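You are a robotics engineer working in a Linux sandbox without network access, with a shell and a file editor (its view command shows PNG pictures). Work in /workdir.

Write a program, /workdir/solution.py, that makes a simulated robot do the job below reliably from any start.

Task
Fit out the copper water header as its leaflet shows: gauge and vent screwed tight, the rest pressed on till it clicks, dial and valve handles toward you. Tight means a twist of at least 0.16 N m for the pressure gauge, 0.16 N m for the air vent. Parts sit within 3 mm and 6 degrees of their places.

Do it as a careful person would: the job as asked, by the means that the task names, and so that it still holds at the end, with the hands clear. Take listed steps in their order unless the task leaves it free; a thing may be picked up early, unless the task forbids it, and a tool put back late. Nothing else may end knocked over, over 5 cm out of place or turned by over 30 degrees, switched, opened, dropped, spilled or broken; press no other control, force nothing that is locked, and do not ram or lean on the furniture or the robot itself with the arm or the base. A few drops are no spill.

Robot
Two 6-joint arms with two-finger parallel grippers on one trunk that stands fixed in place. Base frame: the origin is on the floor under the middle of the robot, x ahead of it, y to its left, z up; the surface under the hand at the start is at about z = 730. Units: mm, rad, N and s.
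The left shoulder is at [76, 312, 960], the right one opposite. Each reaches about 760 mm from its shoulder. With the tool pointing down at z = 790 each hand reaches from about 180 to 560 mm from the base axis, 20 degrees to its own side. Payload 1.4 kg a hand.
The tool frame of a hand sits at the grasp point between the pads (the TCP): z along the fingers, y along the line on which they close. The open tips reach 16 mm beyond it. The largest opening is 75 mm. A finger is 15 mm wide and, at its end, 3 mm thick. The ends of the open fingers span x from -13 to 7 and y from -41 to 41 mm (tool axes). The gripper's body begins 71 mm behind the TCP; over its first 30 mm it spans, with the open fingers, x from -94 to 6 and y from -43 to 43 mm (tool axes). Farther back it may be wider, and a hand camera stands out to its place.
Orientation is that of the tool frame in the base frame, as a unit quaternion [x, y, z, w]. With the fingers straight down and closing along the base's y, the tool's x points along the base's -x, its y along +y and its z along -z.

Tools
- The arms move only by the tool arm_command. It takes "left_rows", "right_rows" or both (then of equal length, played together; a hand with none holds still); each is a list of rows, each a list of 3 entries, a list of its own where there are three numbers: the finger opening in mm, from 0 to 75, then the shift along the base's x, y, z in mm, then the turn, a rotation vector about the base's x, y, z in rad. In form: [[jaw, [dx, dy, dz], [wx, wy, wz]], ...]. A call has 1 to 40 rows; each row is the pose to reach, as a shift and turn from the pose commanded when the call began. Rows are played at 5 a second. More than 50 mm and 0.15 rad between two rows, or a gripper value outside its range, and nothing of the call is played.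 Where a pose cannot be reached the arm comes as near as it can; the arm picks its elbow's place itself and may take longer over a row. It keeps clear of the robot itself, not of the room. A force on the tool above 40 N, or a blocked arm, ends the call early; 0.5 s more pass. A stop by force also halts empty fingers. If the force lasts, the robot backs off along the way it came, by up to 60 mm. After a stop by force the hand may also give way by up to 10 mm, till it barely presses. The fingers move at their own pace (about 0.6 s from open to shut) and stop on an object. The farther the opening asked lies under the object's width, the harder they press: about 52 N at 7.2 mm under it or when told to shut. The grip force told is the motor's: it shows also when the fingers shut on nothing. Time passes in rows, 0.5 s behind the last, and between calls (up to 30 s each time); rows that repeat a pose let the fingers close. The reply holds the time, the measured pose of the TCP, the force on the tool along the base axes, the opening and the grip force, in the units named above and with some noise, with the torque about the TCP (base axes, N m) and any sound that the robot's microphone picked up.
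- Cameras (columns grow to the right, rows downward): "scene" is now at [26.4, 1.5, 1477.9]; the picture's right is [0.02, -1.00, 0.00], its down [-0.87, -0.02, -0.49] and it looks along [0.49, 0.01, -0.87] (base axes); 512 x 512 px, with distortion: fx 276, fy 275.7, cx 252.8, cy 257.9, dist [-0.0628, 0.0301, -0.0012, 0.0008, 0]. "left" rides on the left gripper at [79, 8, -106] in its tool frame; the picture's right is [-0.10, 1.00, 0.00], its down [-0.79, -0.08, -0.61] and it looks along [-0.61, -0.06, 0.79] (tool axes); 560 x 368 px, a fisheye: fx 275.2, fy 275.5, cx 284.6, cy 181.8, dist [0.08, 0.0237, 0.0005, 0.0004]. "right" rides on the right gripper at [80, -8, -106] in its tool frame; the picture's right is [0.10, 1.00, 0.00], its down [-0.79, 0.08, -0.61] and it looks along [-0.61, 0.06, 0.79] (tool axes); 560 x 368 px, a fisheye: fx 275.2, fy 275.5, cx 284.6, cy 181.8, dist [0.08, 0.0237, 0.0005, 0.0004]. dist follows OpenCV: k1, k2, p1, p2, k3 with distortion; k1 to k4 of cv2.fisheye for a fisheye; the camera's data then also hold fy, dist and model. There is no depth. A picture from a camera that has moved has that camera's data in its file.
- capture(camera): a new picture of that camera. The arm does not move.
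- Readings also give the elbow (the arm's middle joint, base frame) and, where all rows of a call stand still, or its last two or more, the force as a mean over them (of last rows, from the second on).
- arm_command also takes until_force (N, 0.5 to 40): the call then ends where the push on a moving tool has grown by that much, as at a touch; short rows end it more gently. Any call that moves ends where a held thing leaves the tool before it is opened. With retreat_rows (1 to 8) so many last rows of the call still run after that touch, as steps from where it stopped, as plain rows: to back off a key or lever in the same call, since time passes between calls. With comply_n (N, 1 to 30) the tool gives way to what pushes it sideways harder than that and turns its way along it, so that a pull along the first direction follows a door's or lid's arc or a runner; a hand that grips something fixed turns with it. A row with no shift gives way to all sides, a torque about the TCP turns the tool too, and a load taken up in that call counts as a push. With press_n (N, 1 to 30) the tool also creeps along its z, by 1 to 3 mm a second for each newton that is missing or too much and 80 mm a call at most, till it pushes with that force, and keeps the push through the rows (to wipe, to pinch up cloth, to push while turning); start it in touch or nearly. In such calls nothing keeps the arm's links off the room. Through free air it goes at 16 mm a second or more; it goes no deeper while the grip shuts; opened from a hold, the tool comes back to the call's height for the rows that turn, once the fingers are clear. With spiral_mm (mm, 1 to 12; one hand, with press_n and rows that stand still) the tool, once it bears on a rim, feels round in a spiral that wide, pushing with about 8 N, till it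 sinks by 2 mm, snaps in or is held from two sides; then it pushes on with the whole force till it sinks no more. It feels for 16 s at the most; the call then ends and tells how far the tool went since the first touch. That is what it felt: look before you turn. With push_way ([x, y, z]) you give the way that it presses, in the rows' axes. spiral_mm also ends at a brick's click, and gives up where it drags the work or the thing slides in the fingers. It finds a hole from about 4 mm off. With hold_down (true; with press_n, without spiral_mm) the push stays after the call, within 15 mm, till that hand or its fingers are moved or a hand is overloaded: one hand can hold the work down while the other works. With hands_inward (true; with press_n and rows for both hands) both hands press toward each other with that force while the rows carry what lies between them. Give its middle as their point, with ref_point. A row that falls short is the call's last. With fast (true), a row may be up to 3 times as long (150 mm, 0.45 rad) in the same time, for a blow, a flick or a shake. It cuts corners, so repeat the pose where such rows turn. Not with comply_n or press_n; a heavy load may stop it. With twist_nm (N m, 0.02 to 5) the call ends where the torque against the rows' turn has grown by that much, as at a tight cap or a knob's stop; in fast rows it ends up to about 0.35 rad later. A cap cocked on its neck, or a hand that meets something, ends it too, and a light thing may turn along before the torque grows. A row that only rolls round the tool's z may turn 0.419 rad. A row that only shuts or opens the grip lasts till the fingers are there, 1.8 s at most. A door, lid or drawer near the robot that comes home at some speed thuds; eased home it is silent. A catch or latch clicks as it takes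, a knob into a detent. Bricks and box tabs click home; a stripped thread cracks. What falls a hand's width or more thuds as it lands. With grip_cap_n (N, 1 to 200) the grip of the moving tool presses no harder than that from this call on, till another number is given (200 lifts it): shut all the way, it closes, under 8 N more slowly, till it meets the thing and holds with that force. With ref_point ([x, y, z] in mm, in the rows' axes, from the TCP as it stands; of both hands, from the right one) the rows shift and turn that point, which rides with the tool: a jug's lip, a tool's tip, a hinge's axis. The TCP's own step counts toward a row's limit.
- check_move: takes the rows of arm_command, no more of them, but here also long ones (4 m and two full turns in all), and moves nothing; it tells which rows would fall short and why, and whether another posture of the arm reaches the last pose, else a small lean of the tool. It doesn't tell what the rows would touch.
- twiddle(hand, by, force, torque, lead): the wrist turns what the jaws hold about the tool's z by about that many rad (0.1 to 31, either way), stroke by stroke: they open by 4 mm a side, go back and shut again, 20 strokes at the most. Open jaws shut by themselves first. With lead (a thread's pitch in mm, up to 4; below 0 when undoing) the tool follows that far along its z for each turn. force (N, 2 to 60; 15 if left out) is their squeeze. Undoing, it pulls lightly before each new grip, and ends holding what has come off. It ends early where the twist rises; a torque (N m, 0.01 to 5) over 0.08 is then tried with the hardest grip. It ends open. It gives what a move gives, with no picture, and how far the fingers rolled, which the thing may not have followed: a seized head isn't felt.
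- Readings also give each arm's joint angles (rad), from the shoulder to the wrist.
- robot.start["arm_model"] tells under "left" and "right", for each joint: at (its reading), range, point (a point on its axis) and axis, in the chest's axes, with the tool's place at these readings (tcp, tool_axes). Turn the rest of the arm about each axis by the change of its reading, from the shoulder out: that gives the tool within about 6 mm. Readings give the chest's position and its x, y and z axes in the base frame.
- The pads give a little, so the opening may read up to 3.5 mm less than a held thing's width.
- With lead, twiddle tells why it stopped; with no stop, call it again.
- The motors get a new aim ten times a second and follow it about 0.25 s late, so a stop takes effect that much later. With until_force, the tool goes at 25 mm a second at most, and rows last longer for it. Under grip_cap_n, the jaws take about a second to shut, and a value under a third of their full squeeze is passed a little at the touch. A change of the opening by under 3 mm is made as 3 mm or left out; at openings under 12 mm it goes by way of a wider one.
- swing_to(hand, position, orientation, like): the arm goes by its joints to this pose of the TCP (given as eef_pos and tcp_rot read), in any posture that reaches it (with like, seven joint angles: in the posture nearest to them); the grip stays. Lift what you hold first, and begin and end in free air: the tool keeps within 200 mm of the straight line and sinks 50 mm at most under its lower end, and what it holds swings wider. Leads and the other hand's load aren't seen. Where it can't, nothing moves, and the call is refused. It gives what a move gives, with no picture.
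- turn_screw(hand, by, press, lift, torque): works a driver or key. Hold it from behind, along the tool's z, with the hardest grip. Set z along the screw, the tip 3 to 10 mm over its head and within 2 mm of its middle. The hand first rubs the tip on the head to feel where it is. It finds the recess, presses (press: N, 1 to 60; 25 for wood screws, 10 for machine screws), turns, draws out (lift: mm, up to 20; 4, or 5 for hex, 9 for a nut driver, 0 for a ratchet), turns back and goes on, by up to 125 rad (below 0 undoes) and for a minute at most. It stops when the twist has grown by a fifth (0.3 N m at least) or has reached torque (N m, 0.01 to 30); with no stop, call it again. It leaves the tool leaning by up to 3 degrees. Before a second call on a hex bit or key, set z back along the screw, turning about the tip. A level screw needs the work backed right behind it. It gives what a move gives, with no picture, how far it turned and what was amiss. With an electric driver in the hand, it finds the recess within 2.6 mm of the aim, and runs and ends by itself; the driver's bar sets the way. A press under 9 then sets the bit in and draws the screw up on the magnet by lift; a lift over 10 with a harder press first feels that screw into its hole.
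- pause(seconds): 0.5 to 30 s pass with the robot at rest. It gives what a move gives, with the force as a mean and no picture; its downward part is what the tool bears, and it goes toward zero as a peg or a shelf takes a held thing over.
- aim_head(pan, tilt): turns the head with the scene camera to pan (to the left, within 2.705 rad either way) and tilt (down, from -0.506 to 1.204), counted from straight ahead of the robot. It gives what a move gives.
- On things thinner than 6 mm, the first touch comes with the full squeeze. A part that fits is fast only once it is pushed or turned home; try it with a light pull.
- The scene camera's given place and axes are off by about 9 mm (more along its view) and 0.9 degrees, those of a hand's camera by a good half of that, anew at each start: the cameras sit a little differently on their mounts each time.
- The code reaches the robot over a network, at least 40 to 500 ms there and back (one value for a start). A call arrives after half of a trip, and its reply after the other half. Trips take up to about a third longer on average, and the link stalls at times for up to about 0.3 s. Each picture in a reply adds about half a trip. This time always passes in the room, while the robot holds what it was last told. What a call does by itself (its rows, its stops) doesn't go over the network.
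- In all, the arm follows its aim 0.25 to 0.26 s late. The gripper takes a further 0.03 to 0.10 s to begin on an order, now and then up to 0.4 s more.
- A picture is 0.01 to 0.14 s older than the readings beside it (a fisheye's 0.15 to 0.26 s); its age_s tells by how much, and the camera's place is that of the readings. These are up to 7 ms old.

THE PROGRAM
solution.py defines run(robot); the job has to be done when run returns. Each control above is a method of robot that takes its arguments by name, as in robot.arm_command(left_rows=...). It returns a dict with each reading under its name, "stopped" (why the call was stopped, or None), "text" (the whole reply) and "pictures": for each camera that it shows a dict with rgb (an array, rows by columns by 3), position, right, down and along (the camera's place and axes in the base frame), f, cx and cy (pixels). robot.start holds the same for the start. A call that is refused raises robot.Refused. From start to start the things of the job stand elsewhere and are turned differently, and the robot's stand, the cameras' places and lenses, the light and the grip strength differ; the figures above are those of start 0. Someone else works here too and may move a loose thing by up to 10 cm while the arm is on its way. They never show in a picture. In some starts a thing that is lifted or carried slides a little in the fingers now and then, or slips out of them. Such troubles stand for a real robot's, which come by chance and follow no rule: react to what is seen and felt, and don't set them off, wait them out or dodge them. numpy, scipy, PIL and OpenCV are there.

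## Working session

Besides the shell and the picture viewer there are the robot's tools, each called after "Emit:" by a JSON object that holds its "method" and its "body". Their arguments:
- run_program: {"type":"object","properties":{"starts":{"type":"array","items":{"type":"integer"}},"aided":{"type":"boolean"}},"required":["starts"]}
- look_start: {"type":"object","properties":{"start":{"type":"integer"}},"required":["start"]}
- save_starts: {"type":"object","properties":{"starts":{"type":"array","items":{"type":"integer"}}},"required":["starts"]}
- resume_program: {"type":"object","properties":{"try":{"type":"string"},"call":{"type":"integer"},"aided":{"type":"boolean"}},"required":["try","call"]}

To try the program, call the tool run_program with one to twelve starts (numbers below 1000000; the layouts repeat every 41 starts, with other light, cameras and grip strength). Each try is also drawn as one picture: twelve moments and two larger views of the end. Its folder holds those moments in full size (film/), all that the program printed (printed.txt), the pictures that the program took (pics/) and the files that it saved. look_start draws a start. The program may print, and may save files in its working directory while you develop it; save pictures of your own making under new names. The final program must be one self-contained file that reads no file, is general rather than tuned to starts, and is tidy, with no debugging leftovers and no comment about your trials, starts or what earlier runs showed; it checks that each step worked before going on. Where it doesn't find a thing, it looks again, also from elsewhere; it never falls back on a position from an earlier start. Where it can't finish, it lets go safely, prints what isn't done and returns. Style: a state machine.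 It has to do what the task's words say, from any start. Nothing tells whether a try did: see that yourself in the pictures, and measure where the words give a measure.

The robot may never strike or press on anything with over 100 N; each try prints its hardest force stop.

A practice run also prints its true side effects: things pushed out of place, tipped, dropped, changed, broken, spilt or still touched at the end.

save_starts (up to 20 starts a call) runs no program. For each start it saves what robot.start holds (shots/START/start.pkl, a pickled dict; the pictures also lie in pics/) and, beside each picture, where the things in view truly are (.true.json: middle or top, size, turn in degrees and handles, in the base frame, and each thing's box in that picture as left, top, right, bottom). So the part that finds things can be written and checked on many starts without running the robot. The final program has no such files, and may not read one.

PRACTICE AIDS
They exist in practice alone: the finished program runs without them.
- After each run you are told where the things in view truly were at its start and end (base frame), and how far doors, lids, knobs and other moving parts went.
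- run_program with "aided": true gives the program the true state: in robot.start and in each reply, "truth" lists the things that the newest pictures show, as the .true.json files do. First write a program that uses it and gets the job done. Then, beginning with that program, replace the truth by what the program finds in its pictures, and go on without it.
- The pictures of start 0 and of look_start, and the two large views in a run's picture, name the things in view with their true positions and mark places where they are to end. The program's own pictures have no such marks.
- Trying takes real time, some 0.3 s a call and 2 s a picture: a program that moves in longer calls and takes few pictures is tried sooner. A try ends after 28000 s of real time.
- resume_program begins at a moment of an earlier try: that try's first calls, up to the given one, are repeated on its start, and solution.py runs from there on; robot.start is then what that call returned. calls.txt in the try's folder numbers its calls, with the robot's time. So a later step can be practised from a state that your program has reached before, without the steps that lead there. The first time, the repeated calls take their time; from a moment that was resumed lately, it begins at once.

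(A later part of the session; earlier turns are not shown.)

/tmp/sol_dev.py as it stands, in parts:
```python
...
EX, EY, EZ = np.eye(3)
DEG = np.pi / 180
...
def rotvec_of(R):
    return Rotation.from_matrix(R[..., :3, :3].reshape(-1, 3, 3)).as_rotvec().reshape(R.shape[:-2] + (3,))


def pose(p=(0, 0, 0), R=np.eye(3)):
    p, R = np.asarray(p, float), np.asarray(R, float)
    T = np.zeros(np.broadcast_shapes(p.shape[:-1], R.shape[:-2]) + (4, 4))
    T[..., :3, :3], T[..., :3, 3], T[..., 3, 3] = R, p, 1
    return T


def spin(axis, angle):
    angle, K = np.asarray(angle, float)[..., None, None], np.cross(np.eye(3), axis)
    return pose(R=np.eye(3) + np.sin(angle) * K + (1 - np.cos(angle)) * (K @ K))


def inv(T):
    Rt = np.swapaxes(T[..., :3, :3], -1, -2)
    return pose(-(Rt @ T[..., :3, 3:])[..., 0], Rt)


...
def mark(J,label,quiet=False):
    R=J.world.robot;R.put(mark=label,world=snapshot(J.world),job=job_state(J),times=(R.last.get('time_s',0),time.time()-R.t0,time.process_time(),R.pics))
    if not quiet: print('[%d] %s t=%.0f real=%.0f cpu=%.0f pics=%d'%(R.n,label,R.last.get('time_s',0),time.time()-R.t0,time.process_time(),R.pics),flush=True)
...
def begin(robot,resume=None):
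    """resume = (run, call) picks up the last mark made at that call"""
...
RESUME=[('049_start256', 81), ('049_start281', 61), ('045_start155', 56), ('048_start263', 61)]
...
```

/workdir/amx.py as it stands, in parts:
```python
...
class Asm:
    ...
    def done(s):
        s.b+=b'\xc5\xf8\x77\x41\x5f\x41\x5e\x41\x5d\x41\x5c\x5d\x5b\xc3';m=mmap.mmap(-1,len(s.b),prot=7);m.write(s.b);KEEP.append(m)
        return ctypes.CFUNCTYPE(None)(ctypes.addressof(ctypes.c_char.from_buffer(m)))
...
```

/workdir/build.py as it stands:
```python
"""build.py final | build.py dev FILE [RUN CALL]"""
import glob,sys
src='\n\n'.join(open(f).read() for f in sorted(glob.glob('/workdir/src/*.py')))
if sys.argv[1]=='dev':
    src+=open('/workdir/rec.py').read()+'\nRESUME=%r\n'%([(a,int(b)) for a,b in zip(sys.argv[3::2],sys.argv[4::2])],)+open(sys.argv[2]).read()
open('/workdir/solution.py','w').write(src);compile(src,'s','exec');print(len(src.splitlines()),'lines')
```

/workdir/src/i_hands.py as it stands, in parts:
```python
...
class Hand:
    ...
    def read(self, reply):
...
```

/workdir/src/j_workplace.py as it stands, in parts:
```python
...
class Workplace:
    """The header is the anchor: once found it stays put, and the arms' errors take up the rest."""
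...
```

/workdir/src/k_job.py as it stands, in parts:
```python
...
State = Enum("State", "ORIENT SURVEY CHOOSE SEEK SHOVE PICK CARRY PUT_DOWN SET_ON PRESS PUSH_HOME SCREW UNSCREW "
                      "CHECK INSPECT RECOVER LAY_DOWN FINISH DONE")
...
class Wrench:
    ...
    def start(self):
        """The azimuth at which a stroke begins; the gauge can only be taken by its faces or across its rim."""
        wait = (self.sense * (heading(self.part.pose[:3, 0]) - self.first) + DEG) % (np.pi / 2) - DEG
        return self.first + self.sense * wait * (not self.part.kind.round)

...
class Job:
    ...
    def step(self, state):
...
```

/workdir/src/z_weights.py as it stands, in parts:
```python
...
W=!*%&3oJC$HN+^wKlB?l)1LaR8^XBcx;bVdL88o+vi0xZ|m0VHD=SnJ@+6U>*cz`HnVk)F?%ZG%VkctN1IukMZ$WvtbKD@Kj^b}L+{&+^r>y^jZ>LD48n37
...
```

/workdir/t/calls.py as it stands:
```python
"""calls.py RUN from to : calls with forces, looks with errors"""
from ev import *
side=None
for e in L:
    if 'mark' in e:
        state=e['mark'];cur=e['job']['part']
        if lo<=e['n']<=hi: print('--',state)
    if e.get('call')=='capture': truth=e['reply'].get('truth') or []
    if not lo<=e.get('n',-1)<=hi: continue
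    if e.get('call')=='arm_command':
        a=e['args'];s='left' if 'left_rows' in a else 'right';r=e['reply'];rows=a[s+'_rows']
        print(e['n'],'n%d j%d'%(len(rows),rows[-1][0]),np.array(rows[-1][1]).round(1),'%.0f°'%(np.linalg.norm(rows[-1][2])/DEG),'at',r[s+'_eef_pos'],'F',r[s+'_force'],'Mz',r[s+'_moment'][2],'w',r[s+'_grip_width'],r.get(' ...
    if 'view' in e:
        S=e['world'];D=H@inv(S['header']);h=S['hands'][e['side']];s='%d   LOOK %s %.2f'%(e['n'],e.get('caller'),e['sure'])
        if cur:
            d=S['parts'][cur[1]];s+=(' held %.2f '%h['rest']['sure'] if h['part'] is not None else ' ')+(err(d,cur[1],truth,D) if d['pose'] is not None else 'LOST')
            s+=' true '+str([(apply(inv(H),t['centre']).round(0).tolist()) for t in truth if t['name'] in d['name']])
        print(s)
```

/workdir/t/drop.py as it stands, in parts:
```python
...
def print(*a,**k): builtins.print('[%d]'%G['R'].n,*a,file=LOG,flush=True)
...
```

```bash
cd /workdir && cat > t/hand.py <<'EOF'
_tf=Workplace.tell_front;G={}
def _tf2(W,part,hand,views):
    if G.get('blind') is part: return
    T=part.pose;_tf(W,part,hand,views)
    if part.pose is not T: print('FLIP [%d]'%W.robot.n,part.name,round(rotvec_of(inv(T)@part.pose)[2]/DEG),sys._getframe(1).f_code.co_name)
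Workplace.tell_front=_tf2
def run(robot):
    J=begin(robot,RESUME);R=J.world.robot;state=State[R.label];rng=np.random.default_rng(int(abs(sum(robot.start['left_eef_pos']))*100));done=set()
    while state is not State.DONE:
        p=J.part
        if p and p.kind.name=='valve' and p not in done and p.pose is not None and state is State.PICK and abs(p.pose[2,2])>.9 and p.name[0] in 'wr':
            done.add(p);a=rng.uniform(50,310)*DEG;p.pose=p.pose@spin(EZ,a);print('CORRUPT [%d]'%R.n,p.name,round(a/DEG));state=State.CHOOSE
            if p.name[0]=='w': G['blind']=p
        if state is State.CHECK: G['blind']=None
        mark(J,state.name,True)
        try: new=J.step(state)
        except Exception: print('CRASH [%d]'%R.n,traceback.format_exc()[-900:]);break
        if new is State.RECOVER: print('  ^ [%d]'%R.n,J.part and J.part.name)
        if J.troubles>15 and new is State.RECOVER: print('too many troubles');break
        state=new
    mark(J,'END')
EOF
./py build.py dev t/hand.py
```

```text
4005 lines
```

Emit:
{"method": "run_program", "body": {"starts": [374,376,378,380], "aided": true}}

```text
start 374: the program ran to its end; ended at 1487 s after 876 calls; force stops 0; side effects: none; picture: runs/068_start374/film.png
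truly, at the start (base frame, mm): red valve middle [539.0, -209.0, 741.0], turned -147.0 degrees; red pipe middle [465.0, 315.0, 781.0], turned 90.0 degrees; blue valve middle [403.0, 92.0, 742.0], turned 13.0 degrees; blue pipe middle [365.0, 315.0, 781.0], turned 90.0 degrees; white valve middle [596.0, -29.0, 741.0], turned -9.0 degrees; white pipe middle [415.0, 315.0, 781.0], turned 90.0 degrees; orange valve middle [403.0, 269.0, 743.0], turned -102.0 degrees; orange pipe middle [515.0, 315.0, 781.0], turned 90.0 degrees; stop cap middle [562.0, 50.0, 745.0], turned -86.0 degrees; stop cap middle [292.0, -257.0, 745.0], turned -178.0 degrees; pressure gauge middle [400.0, -202.0, 741.0], turned -107.0 degrees; air vent middle [501.0, -300.0, 746.0], turned -16.0 degrees; thumb nut middle [355.0, 435.0, 737.0], turned 90.0 degrees; clear cover middle [320.0, 607.0, 746.0], turned -90.0 degrees; thumb nut middle [425.0, 435.0, 737.0], turned 90.0 degrees; turntable base middle [435.0, 607.0, 758.0], turned -90.0 degrees
truly, at the end (base frame, mm): red valve middle [455.0, 155.0, 822.0], turned -90.0 degrees; red pipe middle [459.0, 155.0, 877.0], turned 0.0 degrees; blue valve middle [455.0, 105.0, 822.0], turned -89.0 degrees; blue pipe middle [459.0, 105.0, 877.0], turned 90.0 degrees; white valve middle [455.0, 5.0, 822.0], turned -90.0 degrees; white pipe middle [460.0, 6.0, 877.0], turned 22.0 degrees; orange valve middle [455.0, -45.0, 822.0], turned -90.0 degrees; orange pipe middle [459.0, -44.0, 877.0], turned 33.0 degrees; stop cap middle [460.0, -95.0, 805.0], turned -51.0 degrees; stop cap middle [460.0, 55.0, 805.0], turned 149.0 degrees; pressure gauge middle [460.0, 220.0, 823.0], turned -89.0 degrees; air vent middle [460.0, -160.0, 821.0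], turned 170.0 degrees; clear cover middle [320.0, 607.0, 746.0], turned -90.0 degrees; thumb nut middle [355.0, 435.0, 737.0], turned 90.0 degrees
CORRUPT [519] white valve 283
FLIP [557] white valve 70 check
CORRUPT [690] red valve 98
FLIP [693] red valve -100 look
PICK: the red valve isn't where it was.
  ^ [693] red valve
The header is fitted out.
[876] END t=1487 real=1888 cpu=242 pics=188

start 376: the program ran to its end; ended at 1599 s after 940 calls; force stops 0; side effects: none; picture: runs/068_start376/film.png
truly, at the start (base frame, mm): red valve middle [573.0, 171.0, 741.0], turned 137.0 degrees; red pipe middle [465.0, 315.0, 781.0], turned 90.0 degrees; blue valve middle [518.0, -135.0, 743.0], turned 153.0 degrees; blue pipe middle [365.0, 315.0, 781.0], turned 90.0 degrees; white valve middle [580.0, -14.0, 741.0], turned 24.0 degrees; white pipe middle [415.0, 315.0, 781.0], turned 90.0 degrees; orange valve middle [355.0, 367.0, 741.0], turned -106.0 degrees; orange pipe middle [515.0, 315.0, 781.0], turned 90.0 degrees; stop cap middle [343.0, 182.0, 745.0], turned -140.0 degrees; stop cap middle [278.0, 51.0, 745.0], turned 149.0 degrees; pressure gauge middle [364.0, -4.0, 741.0], turned 75.0 degrees; air vent middle [355.0, -168.0, 746.0], turned 7.0 degrees; thumb nut middle [355.0, 435.0, 737.0], turned 90.0 degrees; thumb nut middle [425.0, 435.0, 737.0], turned 90.0 degrees; red crank middle [535.0, 427.0, 745.0], turned -90.0 degrees; clear cover middle [320.0, 607.0, 746.0], turned -90.0 degrees
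truly, at the end (base frame, mm): red valve middle [455.0, 155.0, 822.0], turned -89.0 degrees; red pipe middle [459.0, 155.0, 877.0], turned 12.0 degrees; blue valve middle [455.0, 105.0, 822.0], turned -90.0 degrees; blue pipe middle [459.0, 106.0, 877.0], turned 67.0 degrees; white valve middle [455.0, 5.0, 822.0], turned -89.0 degrees; white pipe middle [460.0, 5.0, 877.0], turned 22.0 degrees; orange valve middle [455.0, -45.0, 822.0], turned -91.0 degrees; orange pipe middle [459.0, -45.0, 877.0], turned 56.0 degrees; stop cap middle [460.0, 55.0, 805.0], turned -136.0 degrees; stop cap middle [460.0, -95.0, 805.0], turned 138.0 degrees; pressure gauge middle [460.0, 220.0, 823.0], turned -90.0 degrees; air vent middle [460.0, -160.0, 821.0], turned 169.0 degrees; clear cover middle [320.0, 607.0, 746.0], turned -90.0 degrees; thumb nut middle [355.0, 435.0, 737.0], turned 90.0 degrees
CORRUPT [534] white valve 143
FLIP [568] white valve -150 check
PICK: the red valve isn't where it was.
  ^ [688] red valve
CORRUPT [738] red valve 219
FLIP [741] red valve 140 look
PICK: the red valve isn't where it was.
  ^ [741] red valve
The header is fitted out.
[940] END t=1599 real=2126 cpu=292 pics=213

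start 378: the program ran to its end; ended at 1741 s after 934 calls; force stops 0; side effects: none; picture: runs/068_start378/film.png
truly, at the start (base frame, mm): red valve middle [351.0, -195.0, 741.0], turned 73.0 degrees; red pipe middle [515.0, 215.0, 781.0], turned 90.0 degrees; blue valve middle [454.0, 78.0, 742.0], turned -9.0 degrees; blue pipe middle [415.0, 215.0, 781.0], turned 90.0 degrees; white valve middle [617.0, -106.0, 741.0], turned -88.0 degrees; white pipe middle [465.0, 215.0, 781.0], turned 90.0 degrees; orange valve middle [334.0, 226.0, 741.0], turned -14.0 degrees; orange pipe middle [565.0, 215.0, 781.0], turned 90.0 degrees; stop cap middle [347.0, 106.0, 745.0], turned -106.0 degrees; stop cap middle [647.0, -44.0, 745.0], turned -168.0 degrees; pressure gauge middle [575.0, -218.0, 741.0], turned -10.0 degrees; air vent middle [287.0, -380.0, 746.0], turned 9.0 degrees; thumb nut middle [405.0, 335.0, 737.0], turned 90.0 degrees; thumb nut middle [475.0, 335.0, 737.0], turned 90.0 degrees; red crank middle [585.0, 327.0, 745.0], turned -90.0 degrees; clear cover middle [370.0, 507.0, 746.0], turned -90.0 degrees
truly, at the end (base frame, mm): red valve middle [505.0, 55.0, 822.0], turned -90.0 degrees; red pipe middle [509.0, 56.0, 877.0], turned 90.0 degrees; blue valve middle [505.0, 5.0, 822.0], turned -90.0 degrees; blue pipe middle [510.0, 5.0, 877.0], turned 112.0 degrees; white valve middle [505.0, -95.0, 822.0], turned -90.0 degrees; white pipe middle [510.0, -94.0, 877.0], turned 44.0 degrees; orange valve middle [505.0, -145.0, 822.0], turned -90.0 degrees; orange pipe middle [510.0, -144.0, 877.0], turned 111.0 degrees; stop cap middle [510.0, -45.0, 805.0], turned -161.0 degrees; stop cap middle [510.0, -195.0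, 805.0], turned -177.0 degrees; pressure gauge middle [510.0, 120.0, 823.0], turned -90.0 degrees; air vent middle [510.0, -260.0, 821.0], turned -174.0 degrees; clear cover middle [370.0, 507.0, 746.0], turned -90.0 degrees
PICK: the outer stop cap isn't where it was.
  ^ [369] outer stop cap
CORRUPT [509] white valve 142
PICK: the fingers didn't get the white valve.
  ^ [519] white valve
FLIP [558] white valve 170 check
CORRUPT [739] red valve 307
FLIP [741] red valve 50 look
PICK: the red valve isn't where it was.
  ^ [741] red valve
The header is fitted out.
[934] END t=1741 real=2214 cpu=251 pics=201

start 380: the program ran to its end; ended at 1874 s after 883 calls; force stops 0; side effects: none; picture: runs/068_start380/film.png
truly, at the start (base frame, mm): red valve middle [256.0, -122.0, 741.0], turned -28.0 degrees; red pipe middle [365.0, 265.0, 781.0], turned 90.0 degrees; blue valve middle [276.0, -204.0, 741.0], turned -96.0 degrees; blue pipe middle [265.0, 265.0, 781.0], turned 90.0 degrees; white valve middle [494.0, -232.0, 741.0], turned 16.0 degrees; white pipe middle [315.0, 265.0, 781.0], turned 90.0 degrees; orange valve middle [456.0, -47.0, 741.0], turned -48.0 degrees; orange pipe middle [415.0, 265.0, 781.0], turned 90.0 degrees; stop cap middle [248.0, 107.0, 745.0], turned 135.0 degrees; stop cap middle [412.0, -240.0, 745.0], turned 120.0 degrees; pressure gauge middle [198.0, -334.0, 741.0], turned 151.0 degrees; air vent middle [570.0, -206.0, 746.0], turned 66.0 degrees; leaflet middle [674.0, -73.0, 863.0], turned -77.0 degrees; thumb nut middle [255.0, 385.0, 737.0], turned 90.0 degrees; thumb nut middle [325.0, 385.0, 737.0], turned 90.0 degrees; red crank middle [435.0, 377.0, 745.0], turned -90.0 degrees
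truly, at the end (base frame, mm): red valve middle [355.0, 105.0, 822.0], turned -90.0 degrees; red pipe middle [360.0, 105.0, 877.0], turned 28.0 degrees; blue valve middle [355.0, 55.0, 822.0], turned -90.0 degrees; blue pipe middle [360.0, 55.0, 877.0], turned -11.0 degrees; white valve middle [355.0, -45.0, 822.0], turned -89.0 degrees; white pipe middle [359.0, -46.0, 877.0], turned 101.0 degrees; orange valve middle [355.0, -95.0, 822.0], turned -90.0 degrees; orange pipe middle [359.0, -95.0, 877.0], turned 46.0 degrees; stop cap middle [360.0, -145.0, 805.0], turned 111.0 degrees; stop cap middle [360.0, 5.0, 805.0], turned 172.0 degrees; pressure gauge middle [360.0, 170.0, 823.0], turned -90.0 degrees; air vent middle [360.0, -210.0, 821.0], turned -102.0 degrees; clear cover middle [220.0, 557.0, 746.0], turned -90.0 degrees; thumb nut middle [255.0, 385.0, 737.0], turned 90.0 degrees; turntable base middle [335.0, 557.0, 758.0], turned -90.0 degrees; thumb nut middle [325.0, 385.0, 737.0], turned 90.0 degrees
CORRUPT [485] white valve 264
FLIP [520] white valve 100 check
PICK: no free way was found for the left arm.
  ^ [558] blue valve
PICK: no free way was found for the left arm.
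  ^ [559] red valve
CORRUPT [595] red valve 243
FLIP [599] red valve 120 look
PICK: the red valve isn't where it was.
  ^ [599] red valve
The header is fitted out.
[883] END t=1873 real=2453 cpu=359 pics=199
```

```bash
cd /workdir; cat runs/068_start380/printed.txt | head -3; ./py t/calls.py 068_start380 552 562 | cut -c1-160; tail -1 runs/061_start287/printed.txt
```

```text
CORRUPT [485] white valve 264
FLIP [520] white valve 100 check
PICK: no free way was found for the left arm.
552   LOOK straighten 0.95 held 0.96 [-0.25  0.01  0.13] tilt 0.4/1.0 yaw 0.1 foot 60 true [[-5.0, -25.0, 92.0]]
553 n2 j38 [ 0.  0. -0.] 0° at [355.8, -37.9, 846.2] F [-0.4, -0.5, 0.5] Mz 0.04 w 38.9  
554 n5 j38 [-5.8 -2.6 44.6] 0° at [350.7, -40.8, 887.8] F [0.4, -0.3, -1.6] Mz -0.04 w 38.9  
555   LOOK let_go 0.97 [-0.34  0.24 -0.18] tilt 0.7/1.0 yaw -0.3 foot 60 true [[-5.0, -25.0, 92.0]]
-- CHECK
556 n7 j75 [-13.5  11.9  10.1] 29° at [337.2, -29.0, 899.4] F [1.9, 1.5, 0.2] Mz 0.02 w 74.7  
557   LOOK look_at 0.99 [-0.46  0.35 -0.1 ] tilt 1.1/1.0 yaw 0.0 foot 60 true [[-5.0, -25.0, 92.0]]
-- CHOOSE
-- PICK
558 n29 j75 [-296.6 -515.4  119.4] 97° at [39.1, -545.7, 1019.4] F [0.1, -0.5, -0.4] Mz 0.0 w 74.7  
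-- RECOVER
559 n2 j75 [-0.7  0.9 -0.8] 0° at [40.2, 545.3, 1018.5] F [0.8, -0.4, -1.3] Mz -0.01 w 74.7  
-- CHOOSE
-- PICK
-- RECOVER
560 n2 j75 [0.3 0.  0.5] 0° at [40.2, 545.3, 1018.5] F [0.2, 0.4, -0.5] Mz 0.0 w 74.7  
-- CHOOSE
-- PICK
561 n24 j39 [ 270.3  420.7 -150.5] 145° at [310.6, -123.5, 868.0] F [1.9, 0.0, 0.5] Mz -0.01 w 38.9  
562 n7 j39 [-53.2  27.1 -67.8] 15° at [256.9, -96.1, 801.6] F [0.7, -0.7, 1.7] Mz -0.02 w 38.9  
[910] END t=1617 real=2652 cpu=236 pics=186
```

```bash
cd /workdir && cat build.py; cat src/a_geom.py src/e_classifier.py; sed -n 1,95p src/b_shapes.py; head -c 600 src/z_weights.py; tail -c 300 src/z_weights.py
```

```text
"""build.py final | build.py dev FILE [RUN CALL]"""
import glob,sys
src='\n\n'.join(open(f).read() for f in sorted(glob.glob('/workdir/src/*.py')))
if sys.argv[1]=='dev':
    src+=open('/workdir/rec.py').read()+'\nRESUME=%r\n'%([(a,int(b)) for a,b in zip(sys.argv[3::2],sys.argv[4::2])],)+open(sys.argv[2]).read()
open('/workdir/solution.py','w').write(src);compile(src,'s','exec');print(len(src.splitlines()),'lines')
import base64
import zlib
from collections import namedtuple
from enum import Enum
from functools import lru_cache

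import cv2
import numpy as np
from scipy.linalg import block_diag
from scipy.spatial import ConvexHull
from scipy.spatial.transform import Rotation

# --------------------------------------------------------------------------
# Poses are 4 x 4 matrices; lengths are in mm and angles in rad.
# --------------------------------------------------------------------------

EX, EY, EZ = np.eye(3)
DEG = np.pi / 180


def unit(v):
    return v / (np.linalg.norm(v, axis=-1, keepdims=True) + 1e-12)


def wrap(angle):
    return (angle + np.pi) % (2 * np.pi) - np.pi


def angle_between(a, b):
    return np.arccos(np.clip((unit(a) * unit(b)).sum(-1), -1, 1))


def turn(rotvec):
    rotvec = np.asarray(rotvec, float)
    return Rotation.from_rotvec(rotvec.reshape(-1, 3)).as_matrix().reshape(rotvec.shape + (3,))


def rotvec_of(R):
    return Rotation.from_matrix(R[..., :3, :3].reshape(-1, 3, 3)).as_rotvec().reshape(R.shape[:-2] + (3,))


def pose(p=(0, 0, 0), R=np.eye(3)):
    p, R = np.asarray(p, float), np.asarray(R, float)
    T = np.zeros(np.broadcast_shapes(p.shape[:-1], R.shape[:-2]) + (4, 4))
    T[..., :3, :3], T[..., :3, 3], T[..., 3, 3] = R, p, 1
    return T


def spin(axis, angle):
    angle, K = np.asarray(angle, float)[..., None, None], np.cross(np.eye(3), axis)
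    return pose(R=np.eye(3) + np.sin(angle) * K + (1 - np.cos(angle)) * (K @ K))


def inv(T):
    Rt = np.swapaxes(T[..., :3, :3], -1, -2)
    return pose(-(Rt @ T[..., :3, 3:])[..., 0], Rt)


def rigid(T):
    """The pose, rid of the rounding errors that would grow from fit to fit."""
    return pose(T[:3, 3], turn(rotvec_of(T)))


def apply(T, points):
    """Points (n, 3) moved by one pose, or by each of many poses."""
    points = np.asarray(points, float)
    if points.ndim == 1:
        return T[..., :3, :3] @ points + T[..., :3, 3]
    return points @ np.swapaxes(T[..., :3, :3], -1, -2) + T[..., None, :3, 3]


def nudge(shift, rotvec, centre):
    """The motion that turns about centre and then shifts."""
    R = turn(rotvec)
    return pose(np.asarray(shift) + centre - R @ centre, R)


def spread_of(shift, turn_, axes=np.eye(3)):
    """The covariance of a [shift, turn] with these standard deviations along the axes."""
    return block_diag(*(axes[:3, :3] @ np.diag(np.broadcast_to(a, 3) ** 2) @ axes[:3, :3].T for a in (shift, turn_)))


def difference(T, origin, centre):
    """The [shift, turn] that nudge needs to bring origin to T."""
    motion = T @ inv(origin)
    return np.concatenate([apply(motion, centre) - centre, rotvec_of(motion)], -1)


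def line(start, goal, step, swing):
    """Poses from start (left out) straight to goal, at most step and swing apart."""
    move = difference(goal, start, start[:3, 3])
    count = 1 + int(max(np.linalg.norm(move[:3]) / step, np.linalg.norm(move[3:]) / swing))
    moves = np.outer(np.arange(1, count + 1) / count, move)
    return nudge(moves[:, :3], moves[:, 3:], start[:3, 3]) @ start


def raised(T, height):
    return pose([0, 0, height]) @ T


def frame_along(z, x_hint=EX):
    """A rotation whose z axis is z and whose x axis is near x_hint."""
    z = unit(np.asarray(z, float))
    y = np.cross(z, x_hint)
    y = unit(y if np.linalg.norm(y) > 1e-6 else np.cross(z, EY))
    return np.stack([np.cross(y, z), y, z], 1)


def heading(v):
    return np.arctan2(v[..., 1], v[..., 0])


def grid(*axes):
    """Every combination of the given values, as one flat array for each axis."""
    return [a.ravel() for a in np.meshgrid(*axes, indexing="ij")]
# --------------------------------------------------------------------------
# A small U-Net tells each pixel's material.  Its weights stand at the end of this file.
# --------------------------------------------------------------------------

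# Each layer's window, its inputs and its outputs.
LAYERS = [(3, 12, 32), (3, 32, 32), (1, 128, 64), (3, 64, 64), (1, 256, 64), (3, 64, 64), (1, 256, 64), (3, 64, 64),
          (3, 64, 64), (1, 64, 256), (3, 64, 64), (3, 64, 64), (1, 64, 256), (3, 64, 64), (1, 64, 128), (3, 32, 32),
          (3, 32, 64), (1, 64, 4 * MATERIALS)]


@lru_cache(None)
def network():
    data, layers = zlib.decompress(base64.b85decode("".join(WEIGHTS.split()))), []
    for window, inputs, outputs in LAYERS:
        numbers = np.frombuffer(data, np.float32, 1 + outputs)
        steps = np.frombuffer(data, np.int8, window * window * inputs * outputs, numbers.nbytes)
        layers.append((steps.reshape(window, window, inputs, outputs) * numbers[0], numbers[1:]))
        data = data[numbers.nbytes + steps.nbytes:]
    return layers


def features(rgb):
    r, g, b = np.moveaxis(np.log(rgb.astype(np.float32) + 10), -1, 0)
    return np.stack([(r + g + b) / 2 - 7, 3 * (r - g) - 0.5, 2 * (g - b) - 0.5], -1)


def folded(x):
    """Half the size, with the channels of four pixels in one."""
    h, w, c = x.shape
    return x.reshape(h // 2, 2, w // 2, 2, c).swapaxes(1, 2).reshape(h // 2, w // 2, 4 * c)


def unfolded(x):
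    h, w, c = x.shape
    return x.reshape(h, w, 2, 2, c // 4).swapaxes(1, 2).reshape(2 * h, 2 * w, c // 4)


def convolved(x, weights, bias):
    n, (h, w) = len(weights), x.shape[:2]
    x = np.pad(x, ((n // 2,), (n // 2,), (0,)))
    return sum(x[i:i + h, j:j + w] @ weights[i, j] for i in range(n) for j in range(n)) + bias


def material_shares(rgb):
    """For each pixel, the share (0 to 255) that each material has in it."""
    h, w = rgb.shape[:2]
    x, skipped = features(np.pad(rgb, ((8, 8 + -h % 16), (8, 8 + -w % 16), (0, 0)), "edge")), []
    for weights, bias in network()[:-1]:
        if weights.shape[2] > x.shape[2]:
            x = folded(x)
            skipped.append(x)
        x = convolved(x, weights, bias)
        x = np.maximum(unfolded(x + skipped.pop()) if len(bias) >= 128 else x, 0)
    x = unfolded(convolved(x, *network()[-1]))[8:8 + h, 8:8 + w]
    x = np.exp(x - x.max(-1, keepdims=True))
    return (255 * x / x.sum(-1, keepdims=True) + 0.5).astype(np.uint8)
# --------------------------------------------------------------------------
# Shapes: every thing is a union of cones and convex blocks, each of one material.
# --------------------------------------------------------------------------

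OTHER, WOOD, PAPER, ROBOT, COPPER, BRASS, BLACK, RED, BLUE, WHITE, BORE = range(11)
ORANGE, DIAL, MATERIALS = COPPER, WHITE, 11  # Look-alikes count as one material.


class Cone:
    """A cut cone from z0 to z1 of its frame; its ends may show a disc of another material."""

    def __init__(self, z0, z1, r0, r1, material, frame=np.eye(4), ends=(None, None)):
        self.frame = frame @ pose([0, 0, z0])
        self.back = inv(self.frame)
        self.h, self.r0, self.r1, self.material, self.ends = z1 - z0, r0, r1, material, ends
        self.centre = apply(self.frame, [0, 0, self.h / 2])
        self.radius = np.hypot(self.h / 2, max(r0, r1))

    def cast(self, eye, rays):
        e, d = apply(self.back, eye), rays @ self.frame[:3, :3]
        k = (self.r1 - self.r0) / self.h
        re = self.r0 + k * e[2]
        a = d[:, 0] ** 2 + d[:, 1] ** 2 - (k * d[:, 2]) ** 2
        b = e[0] * d[:, 0] + e[1] * d[:, 1] - re * k * d[:, 2]
        disc = b * b - a * (e[0] ** 2 + e[1] ** 2 - re * re)
        t = (-b - np.sqrt(np.maximum(disc, 0))) / np.where(np.abs(a) < 1e-9, 1e-9, a)
        z = e[2] + t * d[:, 2]
        depth = np.where((disc > 0) & (t > 0) & (z >= 0) & (z <= self.h), t, np.inf)
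        material = np.full(len(rays), self.material)
        if not 0 <= e[2] <= self.h:
            z, r, end = (0, self.r0, self.ends[0]) if e[2] < 0 else (self.h, self.r1, self.ends[1])
            t = (z - e[2]) / np.where(np.abs(d[:, 2]) < 1e-9, 1e-9, d[:, 2])
            rho = np.hypot(e[0] + t * d[:, 0], e[1] + t * d[:, 1])
            hit = (t > 0) & (rho <= r)
            depth[hit] = t[hit]
            if end:
                material[hit & (rho < end[0])] = end[1]
        return depth, material

    def outline(self, eye, step):
        """Points on the rims and flanks as seen from eye, with their tangents."""
        e, points, tangents = apply(self.back, eye), [], []
        rims = [(0, self.r0), (self.h, self.r1)]
        rims += [(z, end[0]) for z, end in zip((0, self.h), self.ends) if end]
        for z, r in rims:
            a = np.linspace(0, 2 * np.pi, max(8, int(2 * np.pi * r / step)), endpoint=False)
            points.append(np.stack([r * np.cos(a), r * np.sin(a), 0 * a + z], 1))
            tangents.append(np.stack([-np.sin(a), np.cos(a), 0 * a], 1))
        k = (self.r1 - self.r0) / self.h
        c = (self.r0 + k * e[2]) / (np.hypot(e[0], e[1]) + 1e-9)
        if abs(c) < 1:
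            n = max(1, int(self.h / step))
            z = (np.arange(n) + 0.5) * self.h / n
            for a in heading(e) + np.arccos(c) * np.array([1, -1]):
                r = self.r0 + k * z
                points.append(np.stack([r * np.cos(a), r * np.sin(a), z], 1))
                tangents.append(np.tile(unit(np.array([k * np.cos(a), k * np.sin(a), 1])), (n, 1)))
        return apply(self.frame, np.vstack(points)), np.vstack(tangents) @ self.frame[:3, :3].T

    def distance(self, points):
        p = points @ self.back[:3, :3].T.astype(points.dtype) + self.back[:3, 3].astype(points.dtype)
        a = np.hypot(p[..., 0], p[..., 1]) - max(self.r0, self.r1)
        b = np.abs(p[..., 2] - self.h / 2) - self.h / 2
        return np.hypot(np.maximum(a, 0), np.maximum(b, 0)) + np.minimum(np.maximum(a, b), 0)

    def surface(self, step):
        """Points all over the surface, with their normals and materials."""
        points, normals, materials = [], [], []
        n = max(1, round(self.h / step))
        rings = [(z, self.r0 + (self.r1 - self.r0) * z / self.h, 0, None) for z in (np.arange(n) + 0.5) * self.h / n]
        for z, r, side, end in ((0, self.r0, -1, self.ends[0]), (self.h, self.r1, 1, self.ends[1])):
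            rings += [(z, rho, side, end) for rho in np.arange(r - step / 3, 0, -step)]
        for z, r, side, end in rings:
            a = np.linspace(0, 2 * np.pi, max(3, round(2 * np.pi * r / step)), endpoint=False) + z
            out = np.stack([np.cos(a), np.sin(a), 0 * a], 1)
            points.append(out * r + z * EZ)
            normals.append(0 * out + side * EZ if side else out)
            materials += [end[1] if end and r < end[0] else self.material] * len(a)
        return apply(self.frame, np.vstack(points)), np.vstack(normals) @ self.frame[:3, :3].T, np.array(materials)


class Block:
    """The convex hull of some corners."""

    def __init__(self, corners, material):
        self.corners, self.material = np.asarray(corners, float), material
        hull = ConvexHull(self.corners)
        self.faces = self.corners[hull.simplices], hull.equations[:, :3]
        self.planes = np.unique(hull.equations.round(6), axis=0)
        self.edges = [[self.corners[v] for v in face if v in hull.simplices[j]]
                      for i, face in enumerate(hull.simplices) for j in hull.neighbors[i]
                      if j > i and hull.equations[i, :3] @ hull.equations[j, :3] < 0.9999]
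        self.centre = (self.corners.min(0) + self.corners.max(0)) / 2
        self.radius = np.linalg.norm(self.corners - self.centre, axis=1).max()

# The weights of material_shares: for each layer its scale, its biases and its whole-numbered steps.
WEIGHTS = """
cmV)}0DJ#gQoKBB5BEK?m8v|2Ci}fY>EXN=h)6z`uLeF{S~WfeQ>s46lTW~}WEMU?)oMQW9fLl%ln=fKuqi$mRm;9|VOPI&YU{s^3zxs^)EPc`h%`NtnS;CC
gp0px!IZzsPftF@6X?BZc?>=+1dKkeg@8UJIdDGC-=n|q#fZOaxgS0R!P$;n*>MHX9m6^I=2ThLq?*=Xz(4~A{HO>0|4+y;4A>SVH=9j1S*$5D?-?St)*^(M
A)6#Fx>b|Zq-DEL8NMJiBmloIkTJIaEM*Ee73q36!4QHzhX|@laTcp9#U)v4Ius5S#rMUXvo7hBuyIn3IBxJ1>dE(>(C7jwp-8z##t@^hp@O7L%cY;Z;%LPj
#-un^)l)@8pXo-Srov76NAqyKg@WR%uPeabIMs#$yiVY1D+B@2u9`E=xCmlr-94%>A(`~rTzMD2`DyA)j1gMX4ySHad}@KIov~Xn|M0wK)UuhT_YA(dxg(%x
xm=r@?1N@k{NF)GS8B~IO8EM+?8?n?Wp!s5K0PVR=(C*f(UjuwK)Ykio3dOl@5Op6O7U{U75n8c;?fE
Q0Y~hsAy~=@z#^am~zVb)SHfCEIG&1Ms;QlCFeYDbZ^$R=9JEbi>6)RspO12xXnm&2s826ZALRLc`{|ZxH@dlM^-v94d0AmIv3_tvHdx(b4Z3Q+pDq8Q!0`%
YiFL<2(P^3W8mU+e>2@Ruy!j|hXyz+XHMyO_jEIgOV^{{6)l)idm5iEi<Hu;gE>52C1|bF`|k8`k%4osU%LI%_WuI_cF=Q}
"""
```

```bash
cd /workdir && sed -n 1,127p src/g_kinematics.py; sed -n '/^def plan_path/,$p' src/g_kinematics.py; awk 'length>120{print FILENAME":"FNR": "length}' src/[a-k]*.py
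```

```text
# --------------------------------------------------------------------------
# The arms: kinematics, their bulk, and paths that keep it clear of the room.
# --------------------------------------------------------------------------

SIGN = {"left": 1, "right": -1}
JOINT_LOW = np.array([-2.583, -1.536, 0.035, -1.536, 0.035, -2.059])
JOINT_HIGH = np.array([3.019, 2.059, 3.054, 1.536, 3.107, 2.059])
UPPER_ARM, FOREARM, FOREARM_KINK = 264.0, np.hypot(245, 60), np.arctan2(60, 245)
WRIST_LINK, HAND_LENGTH, HAND_OFFSET = 74.0, 166.3, 44.0
STIFFNESS = np.array([380, 380, 250, 11, 11, 11]) * 1000.0  # N mm for each rad that a joint trails its aim
OPEN = 75.0
CAMERA = np.array([79.0, 0, -106])


def shoulder(side):
    return np.array([60.0, 300.0 * SIGN[side], 960.0])


def links(side, q, stand=np.eye(4)):
    """Frames of the six links and of the tool; q may hold many postures."""
    s, q = SIGN[side], np.asarray(q, float)
    base = stand @ pose(shoulder(side)) @ spin(EZ, -s * q[..., 0])
    upper = base @ pose([20, 0, 0]) @ spin(EY, q[..., 1])
    fore = upper @ pose([0, 0, UPPER_ARM]) @ spin(EY, q[..., 2] - np.pi / 2)
    wrist = fore @ pose([245, 0, 60]) @ spin(EY, q[..., 3])
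    swivel = wrist @ pose([WRIST_LINK, 0, 0]) @ spin(EZ, s * (q[..., 4] - np.pi / 2))
    roll = swivel @ spin(EX, -s * q[..., 5])
    tool = roll @ pose([HAND_LENGTH, 0, -HAND_OFFSET], np.array([-EZ, EY, EX]).T)
    return base, upper, fore, wrist, swivel, roll, tool


def forward(side, q):
    return links(side, q)[-1]


def inverse(side, T, offsets=0):
    """Postures for tool poses, and the room (rad) that each leaves to the nearest limit."""
    s = SIGN[side]
    x, y, z = T[..., :3, 0], T[..., :3, 1], T[..., :3, 2]
    w = T[..., :3, 3] - HAND_LENGTH * z - HAND_OFFSET * x - shoulder(side)
    azimuth = heading(w)
    cos, sin = np.cos(azimuth), np.sin(azimuth)
    pitch = np.arctan2(-z[..., 2], z[..., 0] * cos + z[..., 1] * sin)
    pitch = np.where(pitch < -2, pitch + 2 * np.pi, pitch)
    swivel = np.arcsin(np.clip(z[..., 1] * cos - z[..., 0] * sin, -1, 1))
    out = np.hypot(w[..., 0], w[..., 1]) - 20 - WRIST_LINK * np.cos(pitch)
    up = w[..., 2] + WRIST_LINK * np.sin(pitch)
    span = np.hypot(out, up)
    bend = np.arccos(np.clip((span ** 2 - UPPER_ARM ** 2 - FOREARM ** 2) / (2 * UPPER_ARM * FOREARM), -1, 1))
    lean = np.arctan2(out, up) - np.arctan2(FOREARM * np.sin(bend), UPPER_ARM + FOREARM * np.cos(bend))
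    top = np.stack([np.sin(pitch) * cos, np.sin(pitch) * sin, np.cos(pitch)], -1)
    roll = np.arctan2((top * y).sum(-1), -(top * x).sum(-1))
    elbow = bend + FOREARM_KINK
    q = np.stack([-s * azimuth, lean, elbow, pitch - lean - elbow + np.pi / 2, np.pi / 2 + s * swivel, -s * roll], -1)
    q = q - offsets
    room = np.minimum(q - JOINT_LOW, JOINT_HIGH - q).min(-1)
    room = np.minimum(room, (UPPER_ARM + FOREARM - span) / 150)
    return q, np.minimum(room, 1.25 - np.abs(swivel))


def lag(side, q, point, force, moment=(0, 0, 0)):
    """How far the joints are pushed off their aims by a force (N) and a moment (N m) at a point of the tool."""
    slopes = difference(forward(side, q + 1e-5 * np.eye(6)), forward(side, q), point) / 1e-5
    return slopes @ np.concatenate([force, 1000 * np.asarray(moment)]) / STIFFNESS


def tool_axes(azimuth, tilt, roll=0.0):
    """The fingers lean by tilt from straight down toward azimuth; with no roll the camera is underneath."""
    down = pose(R=np.diag([-1.0, 1, -1]))
    return spin(EZ, azimuth) @ spin(EY, -np.asarray(tilt)) @ down @ spin(EZ, roll)


class Arm:
    """An arm's true geometry, learnt from its camera: a Kalman filter over what the readings leave out.

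    The errors are the shoulder's shift and turn, lasting joint offsets, and the joints' play."""

    LASTING = np.concatenate([[12, 12, 3], np.array([0.4, 0.6, 1.2, 0.5, 1.0, 1.2, 1.5, 1.3, 3.0]) * DEG])
    PLAY = np.array([0.16, 0.12, 0.2, 0.25, 0.2, 0.2]) * DEG

    def __init__(self, side):
        self.side = side
        self.error, self.spread = np.zeros(18), np.diag(np.concatenate([self.LASTING, self.PLAY]) ** 2)

    def _base(self, error):
        return nudge(error[:3], error[3:6], shoulder(self.side))

    def frames(self, q, error=None):
        error = self.error if error is None else error
        return links(self.side, q + error[6:12] + error[12:], self._base(error))

    def tool(self, q):
        return self.frames(q)[-1]

    def solve(self, T):
        """The joint readings at which the tool truly has these poses, and their room to the limits."""
        return inverse(self.side, inv(self._base(self.error)) @ T, self.error[6:12] + self.error[12:])

    def moved(self, way):
        """The play is partly forgotten when the joints have gone so far."""
        keep = np.concatenate([np.ones(12), np.full(6, max(1 - 20 * way, 0.8) * np.exp(-way / 0.4))])
        self.error = self.error * keep
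        self.spread = self.spread * np.outer(keep, keep)
        self.spread[12:, 12:] += np.diag(self.PLAY ** 2 * (1 - keep[12:] ** 2))

    def slope(self, q):
        """How the tool shifts and turns with each error."""
        T = self.tool(q)
        return np.stack([difference(self.frames(q, self.error + 1e-4 * e)[-1], T, T[:3, 3]) / 1e-4
                         for e in np.eye(18)], 1)

    def doubt(self, q):
        J = self.slope(q)
        return J @ self.spread @ J.T

    def learn(self, q, seen, spread):
        """Take in that the tool is at seen, with this spread; no picture is trusted beyond its own flaws."""
        J, T = self.slope(q), self.tool(q)
        doubt = J @ self.spread @ J.T
        news = np.linalg.inv(spread) - np.linalg.inv(doubt)
        news = news @ np.linalg.inv(np.eye(6) + spread_of(0.5, 0.2 * DEG) @ news)
        gain = self.spread @ J.T @ np.linalg.inv(doubt)
        self.error = self.error + gain @ difference(seen, T, T[:3, 3])
        self.spread = self.spread - gain @ (doubt - np.linalg.inv(np.linalg.inv(doubt) + news)) @ gain.T


# A finger, level by level along the tool's z: its thickness, and how far back it reaches along x.
def plan_path(arm, room, q0, q1, opening, load=np.empty((0, 4)), margin=18.0):
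    """Postures to pass from q0 to q1, or None.  Near its ends the path may be as tight as they are."""
    ends = np.array([q0, q1])
    tight, places = room.clearance(arm, ends, opening, load), arm.tool(ends)

    def free(a, b):
        qs = between(arm.side, a, b, 18)
        T = arm.tool(qs)[:, None]
        away = np.linalg.norm(T[..., :3, 3] - places[:, :3, 3], axis=-1)
        away = away + 60 * np.linalg.norm(rotvec_of(inv(places) @ T), axis=-1)
        need = np.minimum((tight - 2 + 0.15 * away).min(1), margin)
        return (room.clearance(arm, qs, opening, load) >= need).all()

    if free(q0, q1):
        return [q1]
    rng = np.random.default_rng(1)
    lifted = [arm.solve(raised(places, up) @ pose([0, 0, -back]))
              for up, back in ((50, 0), (0, 60), (60, 50), (120, 0), (100, 100), (0, 140), (180, 60))]
    near = np.vstack([q[ok > 0.02] for q, ok in lifted])
    share = rng.random((500, 1))
    wide = q0 * share + q1 * (1 - share) + rng.normal(size=(500, 6)) * [0.25, 0.35, 0.35, 0.35, 0.25, 0.3]
    wide[:, 1] -= 0.25
    back, ok = arm.solve(arm.tool(wide))
    vias = np.vstack([near, wide[(ok > 0.04) & (np.abs(back - wide).max(1) < 0.01)]])
    vias = vias[room.clearance(arm, vias, opening, load) > margin]
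    weight = np.array([2.0, 2.0, 1.6, 1.0, 0.8, 0.6])

    def length(a, b):
        return np.linalg.norm((a - b) * weight, axis=-1)

    starts, goals = [], []
    for via in vias[np.argsort(length(vias, q0) + length(vias, q1))][:90]:
        leaves, arrives = free(q0, via), free(via, q1)
        if leaves and arrives:
            return [via, q1]
        pairs = [(via, b) for b in goals[:4]] if leaves else [(a, via) for a in starts[:4]] if arrives else []
        for a, b in pairs:
            if free(a, b):
                return [a, b, q1]
        starts += [via] * bool(leaves)
        goals += [via] * bool(arrives)
    return None
src/h_grasps.py:60: 121
src/h_grasps.py:145: 127
src/h_grasps.py:183: 122
src/h_grasps.py:213: 122
src/h_grasps.py:218: 122
src/h_grasps.py:226: 122
src/h_grasps.py:257: 122
src/j_workplace.py:115: 123
src/j_workplace.py:118: 125
src/j_workplace.py:261: 124
src/j_workplace.py:276: 121
src/j_workplace.py:358: 123
src/j_workplace.py:444: 121
src/k_job.py:147: 121
src/k_job.py:190: 126
src/k_job.py:299: 136
src/k_job.py:375: 121
```

```bash
cd /workdir && awk 'length>120{print FILENAME":"FNR": "$0}' src/[a-k]*.py; ./py - <<'EOF'
import re,glob,ast,collections
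src='\n'.join(open(f).read() for f in sorted(glob.glob('/workdir/src/[a-k]*.py')))
t=ast.parse(src);cnt=collections.Counter(re.findall(r'[A-Za-z_]\w*',re.sub(r'""".*?"""|#.*?$','',src,flags=re.S|re.M)))
print([w for w,c in cnt.items() if c==1 and (w.isupper() or any(isinstance(n,(ast.FunctionDef,ast.ClassDef)) and n.name==w or isinstance(n,ast.Name) and isinstance(n.ctx,ast.Store) and n.id==w or isinstance(n,ast.Attribute) and isinstance(n.ctx,ast.Store) and n.attr==w or isinstance(n,ast.arg) and n.arg==w for n in ast.walk(t)))])
# unused locals/args per function
for f in ast.walk(t):
    if isinstance(f,ast.FunctionDef):
        st={n.id for n in ast.walk(f) if isinstance(n,ast.Name) and isinstance(n.ctx,ast.Store)}|{a.arg for a in f.args.args}
        ld={n.id for n in ast.walk(f) if isinstance(n,ast.Name) and isinstance(n.ctx,ast.Load)}
        u=st-ld-{'_','self'}
        if u: print(f.name,u)
EOF
```

```text
src/h_grasps.py:60:         """What it costs to set the part on with these grasps: the hand is to be steep and to see its foot and handle."""
src/h_grasps.py:145:         costs[:, :, k] = tool_costs(arm, room, T[:, :, k].reshape(-1, 4, 4), jaw, lift, slack).reshape(-1, T.shape[1], k.sum())
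src/h_grasps.py:183:             table[np.ix_(some, columns)] = kind_costs(self.arms[side], self.room, self.kind, self.rests[some], columns)[0]
src/h_grasps.py:213:             costs, tools = hold_costs(self.arms[side], self.room, self.kind, poses, grasp[None], np.array([jaw]), lift, 2)
src/h_grasps.py:218:             return sum(25 * (np.linalg.norm(apply(poses, self.kind.middle) - point, axis=1) < 45) for point in self.tried)
src/h_grasps.py:226:             costs = costs + balked(poses) + np.minimum(self._remaining(max(len(self.levels) - 1, 0)), 30 + 9 * self.shaky)
src/h_grasps.py:257:                 best = min(best, (np.pi / wanted + 3 * lean - 0.3 * span, lean, middle + wanted / 2, middle - wanted / 2))
src/j_workplace.py:115:         """The spread of a fitted part's pose: one that is pressed on can lean about its stub, a pipe also in its valve."""
src/j_workplace.py:118:         return lever @ spread_of(0.4, [lean, lean, 2.5 * DEG]) @ lever.T + spread_of(0.01, (0.7 if part.base else 0.1) * DEG)
src/j_workplace.py:261:             load = Thing(part.shape, start, lever @ spread_of([slide, 0.4, slide], [DEG, swing, DEG], tool) @ lever.T + own)
src/j_workplace.py:276:             wide = spread_of([5, 0.5, 5], [2 * DEG, 12 * DEG, 2 * DEG], tool) + spread_of(0.01, [1e-4, 1e-4, 8 * DEG], T)
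src/j_workplace.py:358:                 views += self.look_at(apply(self.header.pose, [x, sign * y, 15]), used, (side,) if x == 0 else tuple(SIGN))
src/j_workplace.py:444:             quality = min(edges.prod(1).sum() / (edges[:, 1].sum() + 10), faces.prod(1).sum() / (faces[:, 1].sum() + 50))
src/k_job.py:147:             cost, tool = (a[0] for a in kind_costs(hand.arm, room, kind, part.pose[None], slice(None), lift, play, skew))
src/k_job.py:190:         later = min(c.min() for c in self.picks(other, world.room(other, [Thing(part.shape, world.place(part))]))[0].values())
src/k_job.py:299:         hand.grasp = hand.taken = inv(part.pose) @ skewed(goal, -skew, part.pose) @ pose(apply(inv(goal), hand.tool[:3, 3]) * [1, 0, 1])
src/k_job.py:375:         inside = -miss[2] < part.kind.entry - 2.2 and np.linalg.norm(miss[:2]) < 3 and np.linalg.norm(miss[3:]) < 5 * DEG
['WEIGHTS', 'orient', 'survey', 'seek', 'choose', 'shove', 'pick', 'carry', 'put_down', 'set_on', 'push_home', 'check', 'screw', 'unscrew', 'inspect', 'finish']
outline {'eye'}
set_on {'world'}
```

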